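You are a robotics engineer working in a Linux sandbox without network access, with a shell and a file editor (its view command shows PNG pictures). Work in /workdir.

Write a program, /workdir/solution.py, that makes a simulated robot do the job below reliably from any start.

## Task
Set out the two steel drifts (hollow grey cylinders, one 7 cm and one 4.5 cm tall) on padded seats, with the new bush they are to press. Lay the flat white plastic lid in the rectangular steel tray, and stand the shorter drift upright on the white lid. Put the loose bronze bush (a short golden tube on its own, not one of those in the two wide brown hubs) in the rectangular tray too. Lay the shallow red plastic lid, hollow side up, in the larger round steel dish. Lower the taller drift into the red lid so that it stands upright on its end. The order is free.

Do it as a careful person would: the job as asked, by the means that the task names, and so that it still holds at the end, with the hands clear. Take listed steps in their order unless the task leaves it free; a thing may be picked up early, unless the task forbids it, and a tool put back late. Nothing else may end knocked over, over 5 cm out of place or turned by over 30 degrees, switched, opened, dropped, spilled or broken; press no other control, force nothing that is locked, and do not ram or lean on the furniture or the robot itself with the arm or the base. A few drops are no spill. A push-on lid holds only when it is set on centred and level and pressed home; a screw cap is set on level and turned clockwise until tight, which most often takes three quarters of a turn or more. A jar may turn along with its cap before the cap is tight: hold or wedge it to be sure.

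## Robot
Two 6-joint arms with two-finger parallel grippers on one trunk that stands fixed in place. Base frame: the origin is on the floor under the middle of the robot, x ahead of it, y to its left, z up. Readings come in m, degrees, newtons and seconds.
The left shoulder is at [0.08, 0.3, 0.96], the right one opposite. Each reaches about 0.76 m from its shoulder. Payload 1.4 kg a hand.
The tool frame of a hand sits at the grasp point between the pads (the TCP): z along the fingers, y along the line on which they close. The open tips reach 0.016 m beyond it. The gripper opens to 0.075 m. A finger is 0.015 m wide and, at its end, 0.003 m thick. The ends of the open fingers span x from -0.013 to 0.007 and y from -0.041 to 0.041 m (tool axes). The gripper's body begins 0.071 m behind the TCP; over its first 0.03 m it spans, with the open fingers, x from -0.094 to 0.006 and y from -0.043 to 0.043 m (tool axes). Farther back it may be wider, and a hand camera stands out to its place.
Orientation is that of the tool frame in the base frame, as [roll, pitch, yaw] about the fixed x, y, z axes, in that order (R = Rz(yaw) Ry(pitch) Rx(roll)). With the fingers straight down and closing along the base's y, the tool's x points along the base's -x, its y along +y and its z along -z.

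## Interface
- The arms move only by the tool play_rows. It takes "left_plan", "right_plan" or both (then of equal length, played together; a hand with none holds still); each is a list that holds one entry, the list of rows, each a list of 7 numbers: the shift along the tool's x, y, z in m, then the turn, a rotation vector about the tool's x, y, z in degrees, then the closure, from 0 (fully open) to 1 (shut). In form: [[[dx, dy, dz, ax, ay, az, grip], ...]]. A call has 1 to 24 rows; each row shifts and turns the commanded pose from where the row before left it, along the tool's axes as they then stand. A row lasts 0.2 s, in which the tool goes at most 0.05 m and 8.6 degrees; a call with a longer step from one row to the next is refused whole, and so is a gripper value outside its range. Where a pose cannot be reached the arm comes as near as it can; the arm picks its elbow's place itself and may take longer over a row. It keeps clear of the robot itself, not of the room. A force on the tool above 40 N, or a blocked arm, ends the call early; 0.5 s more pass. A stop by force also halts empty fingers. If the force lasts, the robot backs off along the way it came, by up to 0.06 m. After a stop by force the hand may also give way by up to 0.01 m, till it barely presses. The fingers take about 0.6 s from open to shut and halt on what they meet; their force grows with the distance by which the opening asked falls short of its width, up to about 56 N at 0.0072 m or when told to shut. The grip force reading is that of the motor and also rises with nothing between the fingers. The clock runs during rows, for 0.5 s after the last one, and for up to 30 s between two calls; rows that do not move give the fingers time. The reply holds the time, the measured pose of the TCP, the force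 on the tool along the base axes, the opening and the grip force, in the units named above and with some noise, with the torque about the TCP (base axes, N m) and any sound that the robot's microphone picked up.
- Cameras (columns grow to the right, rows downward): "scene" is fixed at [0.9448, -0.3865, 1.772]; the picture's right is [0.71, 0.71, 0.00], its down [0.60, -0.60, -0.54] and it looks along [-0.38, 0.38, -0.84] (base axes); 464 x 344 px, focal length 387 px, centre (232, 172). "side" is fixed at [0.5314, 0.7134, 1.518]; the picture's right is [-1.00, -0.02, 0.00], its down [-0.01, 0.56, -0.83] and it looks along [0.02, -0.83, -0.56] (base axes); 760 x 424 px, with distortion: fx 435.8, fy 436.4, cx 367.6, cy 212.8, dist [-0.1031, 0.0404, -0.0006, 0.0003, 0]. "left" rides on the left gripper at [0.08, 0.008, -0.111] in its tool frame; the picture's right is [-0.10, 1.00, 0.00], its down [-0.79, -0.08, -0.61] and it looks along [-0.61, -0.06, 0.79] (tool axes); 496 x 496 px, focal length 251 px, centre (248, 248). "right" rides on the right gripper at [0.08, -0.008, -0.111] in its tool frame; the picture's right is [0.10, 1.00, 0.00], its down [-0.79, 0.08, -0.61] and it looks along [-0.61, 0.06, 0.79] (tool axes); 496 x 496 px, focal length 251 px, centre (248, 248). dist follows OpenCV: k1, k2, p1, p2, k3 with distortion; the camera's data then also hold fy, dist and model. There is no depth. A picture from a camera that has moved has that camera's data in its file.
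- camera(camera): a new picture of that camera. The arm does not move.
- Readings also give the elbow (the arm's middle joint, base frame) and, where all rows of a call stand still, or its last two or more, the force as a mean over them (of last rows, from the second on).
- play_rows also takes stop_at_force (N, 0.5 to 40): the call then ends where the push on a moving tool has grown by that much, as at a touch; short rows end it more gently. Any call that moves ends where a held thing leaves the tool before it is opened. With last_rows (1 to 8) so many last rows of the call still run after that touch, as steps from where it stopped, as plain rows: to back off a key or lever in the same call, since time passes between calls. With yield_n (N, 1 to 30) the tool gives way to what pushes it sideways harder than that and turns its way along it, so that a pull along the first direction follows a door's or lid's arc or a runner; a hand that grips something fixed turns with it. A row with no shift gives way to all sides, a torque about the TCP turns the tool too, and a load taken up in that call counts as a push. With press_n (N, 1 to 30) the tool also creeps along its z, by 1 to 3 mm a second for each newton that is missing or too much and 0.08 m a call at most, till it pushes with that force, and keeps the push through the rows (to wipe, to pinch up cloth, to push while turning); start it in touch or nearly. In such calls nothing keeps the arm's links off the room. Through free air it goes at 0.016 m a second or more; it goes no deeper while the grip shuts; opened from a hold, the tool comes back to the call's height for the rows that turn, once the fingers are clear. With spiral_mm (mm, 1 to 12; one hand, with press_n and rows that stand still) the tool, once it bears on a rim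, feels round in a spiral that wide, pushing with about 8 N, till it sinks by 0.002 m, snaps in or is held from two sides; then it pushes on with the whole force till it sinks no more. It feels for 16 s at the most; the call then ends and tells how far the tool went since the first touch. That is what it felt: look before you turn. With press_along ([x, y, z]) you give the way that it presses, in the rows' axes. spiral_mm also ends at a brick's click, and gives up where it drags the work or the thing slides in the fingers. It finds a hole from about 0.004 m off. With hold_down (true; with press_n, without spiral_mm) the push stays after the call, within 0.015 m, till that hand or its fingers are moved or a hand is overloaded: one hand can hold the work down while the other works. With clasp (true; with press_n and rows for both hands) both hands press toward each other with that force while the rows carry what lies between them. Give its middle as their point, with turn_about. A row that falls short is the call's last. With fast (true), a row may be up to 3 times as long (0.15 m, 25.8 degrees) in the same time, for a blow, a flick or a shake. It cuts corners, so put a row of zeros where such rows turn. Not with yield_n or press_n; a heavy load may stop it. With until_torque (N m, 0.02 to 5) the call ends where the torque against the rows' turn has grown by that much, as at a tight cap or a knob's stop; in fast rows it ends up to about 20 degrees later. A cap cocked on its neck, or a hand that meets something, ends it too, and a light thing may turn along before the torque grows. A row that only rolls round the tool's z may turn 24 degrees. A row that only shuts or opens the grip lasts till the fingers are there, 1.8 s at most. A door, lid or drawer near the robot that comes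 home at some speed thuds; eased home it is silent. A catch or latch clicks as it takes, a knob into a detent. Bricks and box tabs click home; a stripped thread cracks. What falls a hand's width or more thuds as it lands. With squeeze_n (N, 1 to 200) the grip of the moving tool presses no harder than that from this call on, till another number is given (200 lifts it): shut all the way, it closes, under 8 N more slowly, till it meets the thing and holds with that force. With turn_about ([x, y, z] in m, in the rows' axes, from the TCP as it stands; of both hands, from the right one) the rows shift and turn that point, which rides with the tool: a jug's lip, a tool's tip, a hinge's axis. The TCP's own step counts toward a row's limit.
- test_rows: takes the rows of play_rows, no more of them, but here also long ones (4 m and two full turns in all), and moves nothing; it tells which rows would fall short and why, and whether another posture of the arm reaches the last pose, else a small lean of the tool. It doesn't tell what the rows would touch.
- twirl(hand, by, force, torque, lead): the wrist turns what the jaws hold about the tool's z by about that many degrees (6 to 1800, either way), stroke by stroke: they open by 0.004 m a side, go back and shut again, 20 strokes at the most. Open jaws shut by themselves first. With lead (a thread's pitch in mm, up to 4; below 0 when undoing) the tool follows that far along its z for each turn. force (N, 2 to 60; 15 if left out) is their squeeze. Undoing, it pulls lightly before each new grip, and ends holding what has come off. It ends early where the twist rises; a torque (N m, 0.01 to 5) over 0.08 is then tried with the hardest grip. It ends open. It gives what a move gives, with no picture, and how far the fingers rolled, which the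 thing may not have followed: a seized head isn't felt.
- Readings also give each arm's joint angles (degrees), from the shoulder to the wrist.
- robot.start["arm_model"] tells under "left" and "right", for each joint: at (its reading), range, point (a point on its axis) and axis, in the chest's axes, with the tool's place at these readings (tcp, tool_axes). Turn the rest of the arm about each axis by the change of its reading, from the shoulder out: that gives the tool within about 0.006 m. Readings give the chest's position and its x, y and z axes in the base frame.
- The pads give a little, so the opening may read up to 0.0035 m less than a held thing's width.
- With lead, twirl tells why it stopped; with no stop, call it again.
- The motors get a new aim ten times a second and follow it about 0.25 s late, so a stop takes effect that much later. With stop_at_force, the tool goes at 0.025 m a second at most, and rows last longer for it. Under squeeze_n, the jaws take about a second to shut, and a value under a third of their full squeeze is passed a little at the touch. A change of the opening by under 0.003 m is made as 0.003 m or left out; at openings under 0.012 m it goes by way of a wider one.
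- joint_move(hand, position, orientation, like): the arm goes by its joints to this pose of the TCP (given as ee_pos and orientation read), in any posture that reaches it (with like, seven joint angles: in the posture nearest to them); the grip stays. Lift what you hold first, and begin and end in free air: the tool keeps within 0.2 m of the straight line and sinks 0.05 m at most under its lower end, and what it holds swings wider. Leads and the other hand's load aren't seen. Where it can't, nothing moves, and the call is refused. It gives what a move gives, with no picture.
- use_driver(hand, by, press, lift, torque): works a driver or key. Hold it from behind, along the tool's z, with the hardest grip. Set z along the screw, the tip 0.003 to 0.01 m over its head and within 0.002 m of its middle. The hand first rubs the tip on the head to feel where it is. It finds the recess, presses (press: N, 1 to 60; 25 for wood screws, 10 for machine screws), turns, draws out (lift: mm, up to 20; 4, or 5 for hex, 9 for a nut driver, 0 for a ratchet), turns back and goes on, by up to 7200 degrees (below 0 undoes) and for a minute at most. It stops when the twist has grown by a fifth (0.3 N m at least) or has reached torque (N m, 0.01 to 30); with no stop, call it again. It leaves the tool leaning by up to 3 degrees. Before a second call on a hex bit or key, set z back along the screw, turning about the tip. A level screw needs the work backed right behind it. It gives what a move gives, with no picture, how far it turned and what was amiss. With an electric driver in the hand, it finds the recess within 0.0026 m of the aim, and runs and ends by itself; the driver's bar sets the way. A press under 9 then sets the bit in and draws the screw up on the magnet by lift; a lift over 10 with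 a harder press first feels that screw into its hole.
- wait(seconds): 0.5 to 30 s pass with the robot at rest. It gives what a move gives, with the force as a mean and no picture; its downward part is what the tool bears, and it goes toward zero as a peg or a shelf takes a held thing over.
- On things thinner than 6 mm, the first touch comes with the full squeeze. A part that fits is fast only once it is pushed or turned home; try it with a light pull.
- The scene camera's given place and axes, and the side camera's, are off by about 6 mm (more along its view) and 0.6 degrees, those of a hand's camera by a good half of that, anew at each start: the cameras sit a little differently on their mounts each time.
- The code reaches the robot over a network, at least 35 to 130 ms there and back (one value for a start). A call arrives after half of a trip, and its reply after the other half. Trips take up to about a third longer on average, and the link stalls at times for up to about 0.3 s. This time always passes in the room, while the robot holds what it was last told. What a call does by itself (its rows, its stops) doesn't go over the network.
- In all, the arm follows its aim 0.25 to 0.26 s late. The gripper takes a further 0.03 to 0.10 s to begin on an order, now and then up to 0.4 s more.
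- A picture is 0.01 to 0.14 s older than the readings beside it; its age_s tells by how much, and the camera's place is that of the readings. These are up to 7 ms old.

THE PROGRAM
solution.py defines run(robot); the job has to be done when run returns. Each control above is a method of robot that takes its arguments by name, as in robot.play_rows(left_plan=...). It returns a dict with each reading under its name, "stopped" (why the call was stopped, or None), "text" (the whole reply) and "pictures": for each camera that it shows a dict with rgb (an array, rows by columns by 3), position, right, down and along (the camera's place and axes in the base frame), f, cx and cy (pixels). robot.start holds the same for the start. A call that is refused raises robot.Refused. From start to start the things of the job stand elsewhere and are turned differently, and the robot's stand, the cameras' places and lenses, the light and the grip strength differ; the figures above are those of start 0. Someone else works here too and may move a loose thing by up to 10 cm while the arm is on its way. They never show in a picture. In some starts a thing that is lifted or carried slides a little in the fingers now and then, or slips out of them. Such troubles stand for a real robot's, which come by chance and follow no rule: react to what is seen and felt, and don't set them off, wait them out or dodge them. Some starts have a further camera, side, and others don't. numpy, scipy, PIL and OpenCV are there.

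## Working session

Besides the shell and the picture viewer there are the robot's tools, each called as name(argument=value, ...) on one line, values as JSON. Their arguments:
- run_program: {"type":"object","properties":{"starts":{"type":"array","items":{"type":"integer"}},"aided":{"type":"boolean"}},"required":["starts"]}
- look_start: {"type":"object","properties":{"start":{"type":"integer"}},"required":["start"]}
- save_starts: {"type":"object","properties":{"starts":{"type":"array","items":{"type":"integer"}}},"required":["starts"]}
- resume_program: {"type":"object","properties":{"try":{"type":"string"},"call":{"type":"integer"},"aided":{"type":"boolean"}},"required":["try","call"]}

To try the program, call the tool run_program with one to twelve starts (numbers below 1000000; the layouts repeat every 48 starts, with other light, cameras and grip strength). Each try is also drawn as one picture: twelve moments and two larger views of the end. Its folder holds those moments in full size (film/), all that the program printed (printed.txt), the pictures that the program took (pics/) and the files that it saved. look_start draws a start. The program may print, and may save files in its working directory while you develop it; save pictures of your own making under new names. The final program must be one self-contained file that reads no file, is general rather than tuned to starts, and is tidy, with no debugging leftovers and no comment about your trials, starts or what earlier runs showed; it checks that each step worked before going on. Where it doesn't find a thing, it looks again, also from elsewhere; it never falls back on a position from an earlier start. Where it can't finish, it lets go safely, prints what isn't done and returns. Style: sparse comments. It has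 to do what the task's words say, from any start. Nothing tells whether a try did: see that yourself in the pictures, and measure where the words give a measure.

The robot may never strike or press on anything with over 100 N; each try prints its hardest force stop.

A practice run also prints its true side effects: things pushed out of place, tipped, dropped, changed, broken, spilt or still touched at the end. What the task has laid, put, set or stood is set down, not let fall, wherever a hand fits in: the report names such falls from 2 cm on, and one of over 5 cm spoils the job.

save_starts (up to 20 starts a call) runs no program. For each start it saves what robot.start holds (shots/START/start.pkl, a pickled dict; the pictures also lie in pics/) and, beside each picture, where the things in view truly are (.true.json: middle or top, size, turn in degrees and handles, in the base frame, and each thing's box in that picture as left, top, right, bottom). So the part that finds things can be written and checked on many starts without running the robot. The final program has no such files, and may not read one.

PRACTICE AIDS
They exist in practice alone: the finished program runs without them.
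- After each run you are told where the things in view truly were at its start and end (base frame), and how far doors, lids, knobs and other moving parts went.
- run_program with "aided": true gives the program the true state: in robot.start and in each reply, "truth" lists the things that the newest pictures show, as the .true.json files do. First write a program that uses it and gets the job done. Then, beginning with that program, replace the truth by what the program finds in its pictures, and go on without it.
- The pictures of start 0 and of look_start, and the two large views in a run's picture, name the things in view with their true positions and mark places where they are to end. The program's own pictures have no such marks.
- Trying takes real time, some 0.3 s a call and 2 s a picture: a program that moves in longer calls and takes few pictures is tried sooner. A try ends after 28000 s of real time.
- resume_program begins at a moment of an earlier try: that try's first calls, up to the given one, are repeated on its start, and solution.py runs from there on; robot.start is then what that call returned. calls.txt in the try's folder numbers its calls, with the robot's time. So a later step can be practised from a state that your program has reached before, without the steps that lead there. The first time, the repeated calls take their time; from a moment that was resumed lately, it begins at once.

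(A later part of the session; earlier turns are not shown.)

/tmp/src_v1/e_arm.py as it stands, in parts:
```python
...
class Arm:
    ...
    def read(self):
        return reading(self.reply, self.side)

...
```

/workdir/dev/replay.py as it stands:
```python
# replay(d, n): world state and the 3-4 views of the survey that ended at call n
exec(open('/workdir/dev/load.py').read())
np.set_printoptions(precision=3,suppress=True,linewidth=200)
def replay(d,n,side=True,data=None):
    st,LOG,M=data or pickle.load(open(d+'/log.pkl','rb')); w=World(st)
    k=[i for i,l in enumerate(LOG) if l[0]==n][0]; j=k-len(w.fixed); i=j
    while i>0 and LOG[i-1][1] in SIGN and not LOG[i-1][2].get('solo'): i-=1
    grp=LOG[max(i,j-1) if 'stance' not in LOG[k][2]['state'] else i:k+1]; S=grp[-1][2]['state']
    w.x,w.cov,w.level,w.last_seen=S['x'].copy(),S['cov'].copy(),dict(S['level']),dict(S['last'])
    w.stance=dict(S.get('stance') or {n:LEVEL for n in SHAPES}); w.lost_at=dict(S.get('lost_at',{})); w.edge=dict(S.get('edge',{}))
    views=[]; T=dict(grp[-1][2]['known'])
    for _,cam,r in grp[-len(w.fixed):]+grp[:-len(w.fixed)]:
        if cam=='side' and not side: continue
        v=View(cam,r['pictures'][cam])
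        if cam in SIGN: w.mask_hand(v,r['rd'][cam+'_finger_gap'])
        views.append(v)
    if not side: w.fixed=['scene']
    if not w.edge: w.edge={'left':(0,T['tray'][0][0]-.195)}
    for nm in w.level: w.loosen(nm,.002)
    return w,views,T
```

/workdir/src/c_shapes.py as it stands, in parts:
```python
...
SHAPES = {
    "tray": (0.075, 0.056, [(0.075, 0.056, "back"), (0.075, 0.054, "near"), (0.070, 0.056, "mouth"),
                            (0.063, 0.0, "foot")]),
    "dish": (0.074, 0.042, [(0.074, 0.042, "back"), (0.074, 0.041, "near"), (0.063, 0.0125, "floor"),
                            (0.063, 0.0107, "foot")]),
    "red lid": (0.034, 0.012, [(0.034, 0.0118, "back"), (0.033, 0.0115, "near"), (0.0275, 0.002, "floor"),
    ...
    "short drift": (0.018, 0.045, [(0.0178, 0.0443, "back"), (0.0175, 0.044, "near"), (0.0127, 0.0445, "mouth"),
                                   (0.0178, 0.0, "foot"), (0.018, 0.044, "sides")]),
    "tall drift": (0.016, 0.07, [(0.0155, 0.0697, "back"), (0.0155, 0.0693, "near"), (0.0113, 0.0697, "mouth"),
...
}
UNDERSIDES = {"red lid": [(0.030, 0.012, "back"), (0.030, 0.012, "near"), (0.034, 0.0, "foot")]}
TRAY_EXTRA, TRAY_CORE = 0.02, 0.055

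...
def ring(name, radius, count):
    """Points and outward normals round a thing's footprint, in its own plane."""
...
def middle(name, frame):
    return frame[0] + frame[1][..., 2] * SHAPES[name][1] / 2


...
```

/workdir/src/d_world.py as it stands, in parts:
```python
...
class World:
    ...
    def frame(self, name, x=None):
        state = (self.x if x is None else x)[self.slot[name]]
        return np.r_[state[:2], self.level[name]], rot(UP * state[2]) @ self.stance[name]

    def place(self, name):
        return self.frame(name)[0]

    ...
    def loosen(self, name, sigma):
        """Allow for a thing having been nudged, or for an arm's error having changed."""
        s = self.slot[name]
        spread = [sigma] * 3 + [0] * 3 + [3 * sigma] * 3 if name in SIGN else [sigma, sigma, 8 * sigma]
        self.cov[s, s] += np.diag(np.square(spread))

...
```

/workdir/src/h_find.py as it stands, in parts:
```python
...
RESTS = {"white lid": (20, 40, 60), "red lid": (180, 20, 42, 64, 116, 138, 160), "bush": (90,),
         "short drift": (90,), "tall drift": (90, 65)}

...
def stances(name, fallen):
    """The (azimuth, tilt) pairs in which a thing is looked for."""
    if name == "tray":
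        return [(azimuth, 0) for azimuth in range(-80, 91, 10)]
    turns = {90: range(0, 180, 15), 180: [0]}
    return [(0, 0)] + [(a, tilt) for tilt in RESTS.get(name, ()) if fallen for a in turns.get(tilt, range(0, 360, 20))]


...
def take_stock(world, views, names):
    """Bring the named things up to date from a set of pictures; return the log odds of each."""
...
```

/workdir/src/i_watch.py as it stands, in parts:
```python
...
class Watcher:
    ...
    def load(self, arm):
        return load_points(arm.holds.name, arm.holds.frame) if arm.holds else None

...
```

```bash
cd /workdir; python3 - <<'E'
def sub(f,a,b,c=1):
    s=open(f).read(); assert s.count(a)>=1,(f,a); open(f,'w').write(s.replace(a,b) if c==0 else s.replace(a,b,c))
f='src/c_shapes.py'
sub(f,'''UNDERSIDES = {"red lid": [(0.030, 0.012, "back"), (0.030, 0.012, "near"), (0.034, 0.0, "foot")]}
''','''UNDERSIDES = {name: [ring for ring in SHAPES[name][2] if ring[2] != "mouth"] for name in ("short drift", "tall drift")}
UNDERSIDES["red lid"] = [(0.030, 0.012, "back"), (0.030, 0.012, "near"), (0.034, 0.0, "foot")]
''')
sub(f,'''(0.0178, 0.0, "foot"), (0.018, 0.044, "sides")''','''(0.018, 0.0126, "groove"), (0.0178, 0.0, "foot"), (0.018, 0.044, "sides")''')
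f='src/h_find.py'
sub(f,'''    turns = {90: range(0, 180, 15), 180: [0]}
''','''    turns = {90: range(0, 180 if name == "bush" else 360, 15), 180: [0]}
''')
sub(f,'''"short drift": (90,), "tall drift": (90, 65)}''','''"short drift": (90,), "tall drift": (90, 62, 102)}''')
E
cat > /tmp/t7.py <<'E'
exec(open('/workdir/dev/replay.py').read())
import re
_s=search; F={}
def search(w,views,name):
    r=_s(w,views,name); F[name]=' '.join('%.0f:%s'%(f[0],f[2])+('*' if np.linalg.norm((f[1]-TT[name][3])[:2])<.014 else '') for f in w.finds[:4]).replace(', ',','); return r
for a in sys.argv[1:]:
    d=a.split(':')[0]; t=open(d+'/out.txt').read(); data=pickle.load(open(d+'/log.pkl','rb'))
    for m in re.finditer(r'(?:DROP \d+ (\w+ ?\w*) \[|STOP \d+ .*left the tool).*?SURVEY (\d+)',t,re.S):
        n=int(m[2])
        if ':' in a and str(n) not in a.split(':')[1:]: continue
        w,views,TT=replay(d,n,side=False,data=data); F.clear(); t0=time.time(); lost=list(w.lost_at)
        for p in w.lost_at.values():
            for o in w.level:
                if np.linalg.norm((w.place(o)-p)[:2])<.15: w.loosen(o,.008)
        odds=take_stock(w,views,list(SHAPES)); ref=np.median([(middle(k,w.frame(k))-TT[k][3])[:2] for k in w.level],0); s=''
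        for k in SHAPES:
            if k not in w.level: s+=' MISS-%s'%k[:2]; continue
            e=np.linalg.norm((middle(k,w.frame(k))-TT[k][3])[:2]-ref)*1e3; tl=np.degrees(np.arccos(w.frame(k)[1][2,2].clip(-1,1))); tt=TT[k][2] or 0
            if k=='bush': tt=min(tt,180-tt)
            bad=e>5 or abs(tl-tt)>10
            if bad or k in lost: s+=' %s%s(%.0f e%.0f t%.0f/%d)'%('BAD-'*int(bad),k[:2],odds[k],e,tl,tt)
        print(d[-2:],n,'%.0fs'%(time.time()-t0),s,{k[:2]:v for k,v in F.items()} if 'BAD' in s or 'MISS' in s else '',flush=True)
E
export OMP_NUM_THREADS=1; (python3 /tmp/t7.py runs/021_start2[3567] > /tmp/o1 2>&1 &  python3 /tmp/t7.py runs/021_start2[89] runs/021_start3? > /tmp/o2 2>&1; wait); cat /tmp/o1 /tmp/o2 | cut -c1-260
```

```text
23 92 11s  bu(39 e3 t90/90) 
23 123 16s  sh(14 e2 t0/0) 
23 153 15s  re(50 e2 t0/0) 
23 225 37s  BAD-re(12 e292 t0/0) BAD-wh(11 e6 t0/0) BAD-ta(1 e151 t90/90) {'re': '5:(0,0) -12:(0,0) -21:(0,0) -22:(0,0)', 'ta': '1:(0,90) -3:(180,90) -3:(0,0) -5:(0,0)'}
25 91 9s  bu(7 e2 t0/0) 
25 307 104s  BAD-re(15 e556 t0/0) MISS-sh BAD-ta(14 e241 t90/98) {'re': '8:(0,0) -8:(0,0) -14:(220,160) -17:(0,0)', 'sh': '-11:(75,90) -15:(15,90) -15:(15,90) -16:(0,0)', 'ta': '6:(90,90) 2:(0,0) -1:(0,0) -2:(0,102)'}
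26 86 10s  bu(55 e0 t0/0) 
26 149 13s  sh(9 e0 t90/90) 
26 174 8s  re(39 e1 t0/0) 
26 246 21s  ta(24 e3 t90/90) 
27 92 10s  BAD-bu(4 e6 t0/90) {'bu': '4:(0,0)* 3:(105,90)* 3:(102,90)* 3:(177,90)*'}
27 125 13s  BAD-bu(0 e10 t90/90) sh(10 e4 t0/0) {'sh': '12:(0,0)* -11:(0,0) -12:(45,90) -12:(0,0)'}
27 208 7s  re(42 e2 t0/0) BAD-wh(14 e6 t0/0) BAD-bu(7 e6 t0/90) {'re': '38:(0,0)* -0:(0,0) -3:(0,0) -20:(0,0)'}
27 279 48s  BAD-bu(7 e6 t0/90) ta(23 e3 t62/59) {'re': '8:(0,0)* -19:(0,180) -22:(0,0) -24:(0,180)', 'ta': '18:(160,62)* 14:(140,62)* -1:(48,90) -2:(56,94)'}
28 85 8s  bu(29 e2 t0/0) 
28 152 15s  BAD-wh(9 e6 t0/0) sh(17 e2 t90/90) {'sh': '16:(202,90)* 16:(199,90)* 15:(19,90)* 14:(22,90)*'}
28 185 17s  re(34 e0 t0/0) 
28 214 21s  BAD-wh(7 e5 t0/0) ta(25 e2 t90/90) {'ta': '19:(273,90)* 18:(270,90)* 18:(267,90)* 16:(90,90)*'}
29 108 10s  bu(11 e2 t0/0) 
29 140 39s  MISS-sh {'sh': '-2:(120,90)* -5:(0,0)* -6:(0,0)* -12:(15,90)'}
29 189 14s  re(38 e3 t0/0) BAD-sh(9 e2 t0/12) {'re': '37:(0,0)* 19:(120,8)* 18:(140,8)* 17:(0,180)*'}
29 261 52s  BAD-sh(9 e1 t0/12) BAD-ta(25 e7 t58/56) {'re': '14:(0,0)* 10:(0,180)* -10:(240,160) -12:(60,20)', 'ta': '22:(168,58)* 17:(160,62) 6:(328,102) 5:(320,102)'}
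30 79 7s  re(35 e2 t0/0) 
30 150 18s  ta(27 e0 t0/0) 
30 219 8s  bu(11 e5 t0/0) 
30 253 38s  MISS-sh {'sh': '0:(75,90)* -5:(255,90)* -15:(315,90) -17:(75,90)'}
31 104 11s  bu(30 e1 t0/0) 
31 169 39s  MISS-sh {'sh': '3:(52,90)* -13:(0,0) -14:(45,90) -15:(285,90)'}
31 205 21s  BAD-re(24 e1 t172/0) {'re': '22:(188,172)* 22:(172,172)* 22:(200,172)* 20:(0,0)*'}
```

```bash
cd /workdir; wc -l src/*.py; ls dev runs | head -100
```

```text
   90 src/a_base.py
   82 src/b_view.py
  171 src/c_shapes.py
  296 src/d_world.py
   94 src/e_arm.py
  108 src/f_room.py
  221 src/g_plan.py
  132 src/h_find.py
  113 src/i_watch.py
  149 src/j_moves.py
  104 src/k_job.py
 1560 total
dev:
crop.py
dims.py
e1.py
e10.py
e11.py
e2.py
e3.py
e4.py
e5.py
e6.py
e7.py
e8.py
e9.py
fing.py
fing2.py
fric.py
geo.py
kin.py
load.py
m.png
mk.sh
mont.py
pm.py
posefit.py
replay.py
src_v1
summ.py
t.py
tr.py
xl.py
xlib.py

runs:
004_start0
005_start0
005_start12
005_start16
005_start6
006_start0
007_start0
008_start0
009_start1
009_start2
010_start0
011_start0
012_start0
013_start0
014_start2
015_start0
015_start1
015_start16
015_start24
015_start36
015_start6
016_start0
017_start0
018_start0
018_start1
018_start2
019_start3
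019_start4
019_start5
019_start7
019_start8
019_start9
020_start10
020_start11
020_start12
020_start13
020_start14
020_start15
020_start17
020_start18
020_start19
020_start20
020_start21
020_start22
021_start23
021_start25
021_start26
021_start27
021_start28
021_start29
021_start30
021_start31
```

```bash
cd /workdir; cat src/a_base.py src/b_view.py src/c_shapes.py
```

```text
from collections import Counter, namedtuple
from contextlib import contextmanager
from functools import lru_cache
from itertools import product

import cv2
import numpy as np
from scipy.linalg import block_diag
from scipy.ndimage import maximum_filter
from scipy.spatial.transform import Rotation

BENCH = 0.9
UP = np.array([0.0, 0.0, 1.0])
LEVEL = np.eye(3)
SIGN = {"left": 1, "right": -1}

# Arm: upper arm, forearm, wrist link, hand length, TCP offset from the roll axis.
L1, L2, L3, L4, OFFSET = 0.264, 0.2522, 0.0738, 0.1668, 0.0435
ELBOW_ZERO = 13.7
JOINT_RANGE = np.array([[-148, -88, 2, -88, -88, -118], [148, 118, 175, 88, 88, 118]])
MAX_GAP = 0.075


def rot(vector):
    return Rotation.from_rotvec(vector).as_matrix()


def rotvec(matrix):
    return Rotation.from_matrix(matrix).as_rotvec()


def unit(v):
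    return v / (np.linalg.norm(v, axis=-1, keepdims=True) + 1e-12)


def dot(a, b):
    return (a * b).sum(-1)


def first(items):
    return items[0]


def heading(azimuth):
    return np.stack([np.cos(np.radians(azimuth)), np.sin(np.radians(azimuth)), np.zeros(np.shape(azimuth))], -1)


def attitude(azimuth, tilt, roll=0.0):
    """Tool axes for fingers that lean `tilt` degrees from straight down toward `azimuth`."""
    return (rot(UP * np.radians(azimuth)) @ rot([0, -np.radians(tilt), 0])
            @ np.diag([-1.0, 1.0, -1.0]) @ rot(UP * np.radians(roll)))


def tilt_of(R):
    return np.degrees(np.arccos(np.clip(-R[..., 2, 2], -1, 1)))


def arm_base(side):
    return np.array([0.06, 0.3 * SIGN[side], 0.96])


def bearing(side, point):
    way = point - arm_base(side)
    return np.degrees(np.arctan2(way[..., 1], way[..., 0]))


def posture(side, p, R):
    """Joint angles (degrees), stretch left in the arm (m), and the joints' points and axes."""
    x, y, z = np.moveaxis(R, -1, 0)
    wrist = p - L4 * z - OFFSET * x
    yaw = bearing(side, wrist)
    out, across = heading(yaw), heading(yaw + 90)

    def in_plane(angle):
        return np.sin(angle)[..., None] * out + np.cos(angle)[..., None] * UP

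    pitch = np.arctan2(dot(z, out), -z[..., 2])
    swing = np.arcsin(np.clip(dot(z, across), -1, 1))
    shoulder, hinge = arm_base(side) + 0.02 * out, wrist - L3 * in_plane(np.pi - pitch)
    r, h = dot(hinge - shoulder, out), (hinge - shoulder)[..., 2]
    bend = np.arccos(np.clip((r * r + h * h - L1 * L1 - L2 * L2) / (2 * L1 * L2), -1, 1))
    lean = np.arctan2(r, h) - np.arctan2(L2 * np.sin(bend), L1 + L2 * np.cos(bend))
    normal = in_plane(np.pi / 2 - pitch)
    roll = np.arctan2(dot(y, normal), -dot(x, normal))
    angles = np.degrees(np.stack([np.radians(yaw), lean, bend, np.pi - pitch - lean - bend, swing, roll], -1))
    points = np.stack([arm_base(side) + 0 * out, shoulder, shoulder + L1 * in_plane(lean), hinge, wrist, wrist], -2)
    axes = np.stack([UP + 0 * out, across, across, across, normal, z], -2)
    return angles + [0, 0, ELBOW_ZERO, -ELBOW_ZERO, 0, 0], L1 + L2 - np.hypot(r, h), points, axes


class View:
    """One picture, with its camera model and edge maps."""

    def __init__(self, name, picture):
        self.name, self.rgb = name, picture["rgb"]
        self.size = np.array(self.rgb.shape[1::-1])
        self.focal = np.array([picture["f"], picture.get("fy", picture["f"])])
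        self.centre = np.array([picture["cx"], picture["cy"]]) - 0.5
        self.dist = picture.get("dist")
        axes = np.column_stack([picture["right"], picture["down"], picture["along"]])
        self.told = np.array(picture["position"], float), rot(rotvec(axes))
        self.pose, self.aligned = self.told, False
        self.hidden = np.zeros(self.rgb.shape[:2], np.uint8)
        self.log = np.log(self.rgb.astype(np.float32) + 25)
        self.smooth = cv2.GaussianBlur(self.log, (0, 0), 1.0)
        self.tensors = {}

    def project(self, points):
        local = (points - self.pose[0]) @ self.pose[1]
        xy = local[..., :2] / np.maximum(local[..., 2:], 1e-3)
        if self.dist is not None:
            r2 = np.minimum((xy ** 2).sum(-1, keepdims=True), 2.0)
            xy = xy * (1 + r2 * (self.dist[0] + r2 * (self.dist[1] + r2 * self.dist[4])))
        return xy * self.focal + self.centre

    def outline(self, points, tangents):
        """Pixels and image normals of points on space curves."""
        pixels = self.project(points)
        along = unit(self.project(points + 1e-4 * tangents) - pixels)
        return pixels, np.stack([along[..., 1], -along[..., 0]], -1)

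    def motion(self, points):
        """Pixel shift per metre that each point moves (n x 2 x 3)."""
        pixels = self.project(points)
        return np.stack([self.project(points + 1e-4 * e) - pixels for e in np.eye(3)], -1) * 1e4

    def read(self, image, pixels):
        flat = np.clip(pixels, -9, 9999).astype(np.float32).reshape(-1, 2)
        grid = np.pad(flat, ((0, -len(flat) % 512 + 512), (0, 0))).reshape(-1, 512, 2)
        values = cv2.remap(image, grid, None, cv2.INTER_LINEAR).reshape(-1, *image.shape[2:])
        return values[:len(flat)].reshape(pixels.shape[:-1] + image.shape[2:])

    def shows(self, pixels):
        inside = ((pixels > 2) & (pixels < self.size - 3)).all(-1)
        return inside & (self.read(self.hidden, pixels) == 0)

    def tensor(self, blur):
        """Colour gradient as (strength squared, and its cos and sin parts at twice its angle)."""
        if blur not in self.tensors:
            smooth = cv2.GaussianBlur(self.log, (0, 0), blur)
            gx, gy = (cv2.Scharr(smooth, -1, *d) * (blur / 32) for d in ((1, 0), (0, 1)))
            xx, yy, xy = (gx * gx).mean(2), (gy * gy).mean(2), (gx * gy).mean(2)
            self.tensors[blur] = np.dstack([xx + yy, xx - yy, 2 * xy])
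        return self.tensors[blur]

    def gradient(self, pixels, normals, blur):
        """Squared gradient in all, and its surplus along the normals over that across them."""
        t = self.read(self.tensor(blur), pixels)
        nx, ny = normals[..., 0], normals[..., 1]
        return t[..., 0], t[..., 1] * (nx * nx - ny * ny) + t[..., 2] * 2 * nx * ny

    def agreement(self, pixels, normals, blur, faint=0.02):
        """Near 1 where an edge runs as foreseen, 0 on average elsewhere."""
        total, aligned = self.gradient(pixels, normals, blur)
        cosine = aligned / (total + 1e-9)
        return total / (total + faint ** 2) * (np.exp(3 * (cosine - 1)) - 0.243) / 0.757

    def snap(self, pixels, normals, blur, span):
        """Distance along each normal to the likeliest edge, and that edge's weight."""
        steps = np.linspace(-span, span, 21)
        line = pixels[:, None] + steps[:, None] * normals[:, None]
        total, aligned = self.gradient(line, normals[:, None], blur)
        strength = np.sqrt(np.maximum(aligned, 0)) * np.maximum(aligned, 0) / (total + 1e-9)
        mid = strength[:, 1:-1]
        peaks = (mid >= strength[:, :-2]) & (mid > strength[:, 2:])
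        merit = peaks * np.sqrt(mid) * np.exp(-(steps[1:-1] / span) ** 2)
        rows, best = np.arange(len(pixels)), merit.argmax(1) + 1
        a, b, c = (strength[rows, best + k] for k in (-1, 0, 1))
        fine = np.clip(0.5 * (a - c) / np.minimum(a - 2 * b + c, -1e-9), -0.5, 0.5)
        return steps[best] + fine * span / 10, (merit.max(1) > 0) * b * b / (b * b + 0.02 ** 2)


# Radius, height, and the rings (radius, height, part) that show as edges.
SHAPES = {
    "tray": (0.075, 0.056, [(0.075, 0.056, "back"), (0.075, 0.054, "near"), (0.070, 0.056, "mouth"),
                            (0.063, 0.0, "foot")]),
    "dish": (0.074, 0.042, [(0.074, 0.042, "back"), (0.074, 0.041, "near"), (0.063, 0.0125, "floor"),
                            (0.063, 0.0107, "foot")]),
    "red lid": (0.034, 0.012, [(0.034, 0.0118, "back"), (0.033, 0.0115, "near"), (0.0275, 0.002, "floor"),
                               (0.030, 0.0, "foot")]),
    "white lid": (0.0445, 0.005, [(0.0445, 0.005, "back"), (0.040, 0.005, "far"), (0.0445, 0.0045, "near"),
                                  (0.0445, 0.0, "foot")]),
    "bush": (0.014, 0.02, [(0.014, 0.02, "back"), (0.011, 0.0195, "mouth"), (0.014, 0.0, "foot"),
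                           (0.014, 0.02, "sides")]),
    "short drift": (0.018, 0.045, [(0.0178, 0.0443, "back"), (0.0175, 0.044, "near"), (0.0127, 0.0445, "mouth"),
                                   (0.018, 0.0126, "groove"), (0.0178, 0.0, "foot"), (0.018, 0.044, "sides")]),
    "tall drift": (0.016, 0.07, [(0.0155, 0.0697, "back"), (0.0155, 0.0693, "near"), (0.0113, 0.0697, "mouth"),
                                 (0.016, 0.0197, "groove"), (0.016, 0.0, "foot"), (0.016, 0.069, "sides")]),
}
UNDERSIDES = {name: [ring for ring in SHAPES[name][2] if ring[2] != "mouth"] for name in ("short drift", "tall drift")}
UNDERSIDES["red lid"] = [(0.030, 0.012, "back"), (0.030, 0.012, "near"), (0.034, 0.0, "foot")]
TRAY_EXTRA, TRAY_CORE = 0.02, 0.055

# Straight edges of a finger in the tool frame, y counted from the pad.
FINGER_EDGES = np.array([[[0.0059, 0.0, 0.0093], [0.0087, 0.0, -0.0477]],
                         [[-0.0153, 0.0, 0.0033], [-0.0382, 0.0, -0.0307]],
                         [[0.0058, 0.0042, 0.0103], [0.0058, 0.0078, -0.0097]],
                         [[0.0058, 0.0096, -0.0147], [0.0058, 0.0213, -0.0427]]])


def ring(name, radius, count):
    """Points and outward normals round a thing's footprint, in its own plane."""
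    angles = (np.arange(count) + 0.5) * 2 * np.pi / count
    normals = np.column_stack([np.cos(angles), np.sin(angles), np.zeros(count)])
    if name != "tray":
        return radius * normals, normals
    core = np.array([TRAY_CORE, TRAY_CORE + TRAY_EXTRA, 0.0])
    nearest = np.clip(0.115 * normals / abs(normals).max(1, keepdims=True) * [0.7, 0.87, 0], -core, core)
    normals = unit(0.115 * normals / abs(normals).max(1, keepdims=True) * [0.7, 0.87, 0] - nearest)
    return nearest + (radius - TRAY_CORE) * normals, normals


def beyond_rim(name, local):
    """How far points, given in a thing's own frame, lie outside its rim."""
    if name != "tray":
        return np.hypot(local[..., 0], local[..., 1]) - SHAPES[name][0]
    d = abs(local[..., :2]) - [TRAY_CORE, TRAY_CORE + TRAY_EXTRA]
    return np.linalg.norm(np.maximum(d, 0), axis=-1) + np.minimum(d.max(-1), 0) + TRAY_CORE - SHAPES[name][0]


def screened(name, points, eye):
    """Which points a thing hides from the eye, all in the thing's own frame."""
    radius, top, _ = SHAPES[name]
    ways = unit(eye - points)
    nearest, span = dot(-points, ways), 1.4 * radius + top
    faces = np.sort(([[0], [top]] - points[:, 2]) / (ways[:, 2] + 1e-9), 0)
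    enter, leave = np.maximum(faces[0], np.maximum(nearest - span, 0)), np.minimum(faces[1], nearest + span)
    outside = beyond_rim(name, points + np.linspace(enter, leave, 24)[..., None] * ways)
    return (enter < leave) & (outside.min(0) < -0.001) & ((outside.max(0) > -0.001) | (faces[0] > 0.002))


def contour(name, eye):
    """Points and tangents of the edges seen from the eye, and which are on the outline, in the thing's own frame."""
    _, top, rings = SHAPES[name]
    shift, mirror = np.zeros(3), np.ones(3)
    if eye[2] < top / 2:
        shift[2], mirror[2] = top, -1
        rings = [(r, top - h if part == "groove" else h, part) for r, h, part in UNDERSIDES.get(name, rings)]
    eye = shift + mirror * eye
    points, tangents, outer = [], [], []
    steep = unit(eye - top * UP)[2] > 0.1
    for radius, height, part in rings:
        if part == "sides":
            angles = np.arctan2(eye[1], eye[0]) + np.array([-1, 1]) * np.arccos(min(1, radius / np.hypot(*eye[:2])))
            p = np.array([[radius * np.cos(a), radius * np.sin(a), z] for a in angles for z in np.arange(0.003, height, 0.004)])
            t, keep = np.tile(UP, (len(p), 1)), True
        else:
            p, normals = ring(name, radius, 8 * int(2 + radius * 100))
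            p, t = p + height * UP, np.cross(UP, normals)
            near = dot(eye - p, normals) > 0
            keep = ~screened(name, p, eye) if part == "floor" else {
                "back": ~near & (eye[2] > height), "far": ~near & steep, "mouth": steep}.get(part, near)
        keep = keep & (abs(dot(unit(eye - p), t)) < 0.92)
        points.append(p[keep])
        tangents.append(t[keep])
        outer += [part in ("back", "foot", "sides")] * keep.sum()
    return shift + mirror * np.vstack(points), np.vstack(tangents), np.array(outer, bool)


def middle(name, frame):
    return frame[0] + frame[1][..., 2] * SHAPES[name][1] / 2


# Weights for: edges as foreseen; inside redder, yellower, brighter than outside; contrast; lightness; being in view.
LOOKS = {
    "tray": (20, 0, 0, 0, 6, 0, -14),
    "dish": (18, 0, 0, 0, 10, 0, -14),
    "red lid": (15, 12, 0, 0, 0, 0, -12),
    "white lid": (12, 0, 11, 0, 10, 15, -16),
    "bush": (15, 0, 15, 0, 0, 0, -11),
    "short drift": (17, 0, 0, -4, 6, 0, -12),
    "tall drift": (22, 0, 0, 0, 0, 0, -5),
}


def traits(view, middles, points, tangents, outer, step):
    """What the picture shows along a thing's contour, summed for each place where it might be."""
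    pixels, normals = view.outline(points, tangents)
    scale = view.focal[0] / np.linalg.norm(np.median(middles, 0) - view.pose[0])
    seen = view.shows(pixels) & ((points - view.pose[0]) @ view.pose[1][:, 2] > 0.03)
    edges = view.agreement(pixels, normals, np.clip(round(1.2 * scale * step) / 2, 1, 3))
    pixels, normals = pixels[:, outer], normals[:, outer]
    inward = view.project(middles)[:, None] - pixels
    normals = normals * np.sign(dot(normals, inward))[..., None] * max(1.8, 0.004 * scale)
    inside, outside = view.read(view.smooth, pixels + normals), view.read(view.smooth, pixels - normals)
    red, green, blue = np.moveaxis(inside - outside, -1, 0)
    light = (red + green + blue) / 3
    colours = np.tanh([(red - green) / 0.25, (green - blue) / 0.2, light / 0.2, abs(light) / 0.15, inside.mean(-1) - 4.8])
    colours = (colours * seen[:, outer]).sum(-1) * len(outer) / max(1, outer.sum())
    return np.column_stack([(edges * seen).sum(1), *colours, seen.sum(1)])


def finger_contour(gap):
    share = np.linspace(0, 1, 14)[:, None, None]
    points = (FINGER_EDGES[:, 0] * (1 - share) + FINGER_EDGES[:, 1] * share).reshape(-1, 3) + [0, gap / 2, 0]
    tangents = np.tile(unit(FINGER_EDGES[:, 1] - FINGER_EDGES[:, 0]), (14, 1))
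    return np.vstack([points, points * [1, -1, 1]]), np.vstack([tangents, tangents * [1, -1, 1]])


def gripper_parts(gap):
    """Corner points of the two fingers and of the body, in the tool frame."""
    finger = np.array([[0.007, 0, 0.016], [0.007, 0.004, 0.016], [-0.013, 0, 0.016], [-0.013, 0.004, 0.016],
                       [0.007, 0.028, -0.05], [0.008, 0.028, -0.07], [0.008, 0, -0.07], [-0.06, 0, -0.06]])
    finger = finger + [0, gap / 2, 0]
    body = np.array([[x, y, z] for x in (0.008, -0.094) for y in (-0.06, 0.06) for z in (-0.062, -0.12)])
    return finger, finger * [1, -1, 1], body


def settle(measure, x, information, passes):
    """Fit parameters to edges. `measure(x, blur, span)` gives offsets, weights and their Jacobian."""
    mean = np.zeros_like(x)
    for blur, span in passes:
        offsets, weights, J = measure(x, blur, span)
        step = np.zeros_like(x)
        for _ in range(5):
            w = weights / (1 + ((offsets - J @ step) / (span / 3)) ** 2)
            total = J.T @ (J * w[:, None]) + information
            step = np.linalg.solve(total, J.T @ (w * offsets) - information @ (x - mean))
        x = x + step
    return x, total


def calibrate_mount(view, mount, gap):
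    """The hand camera's true place and axes in the tool frame, from the fingers in its picture."""
    points, tangents = finger_contour(gap)
    view.pose = mount
    pixels, normals = view.outline(points, tangents)
    shifts = np.mgrid[-9:10, -8:9, -9:10].reshape(3, -1).T * 0.001
    trial = pixels - np.einsum("nij,kj->kni", view.motion(points), shifts)
    merit = view.agreement(trial, normals, 1.5).sum(1) - 0.5 * (shifts ** 2).sum(1) / 0.003 ** 2

    def measure(x, blur, span):
        view.pose = mount[0] + x[:3], rot(x[3:]) @ mount[1]
        pixels, normals = view.outline(points, tangents)
        g = np.einsum("ni,nij->nj", normals, view.motion(points))
        offsets, weights = view.snap(pixels, normals, blur, span)
        return offsets, 2 * weights, -np.hstack([g, np.cross(points - view.pose[0], g)])

    prior = np.diag(np.repeat([0.003, 0.005], 3) ** -2.0)
    x, _ = settle(measure, np.r_[shifts[merit.argmax()], 0, 0, 0], prior, [(1.5, 4), (1, 3), (1, 2), (0.8, 1.5)])
    return mount[0] + x[:3], rot(x[3:]) @ mount[1]
```

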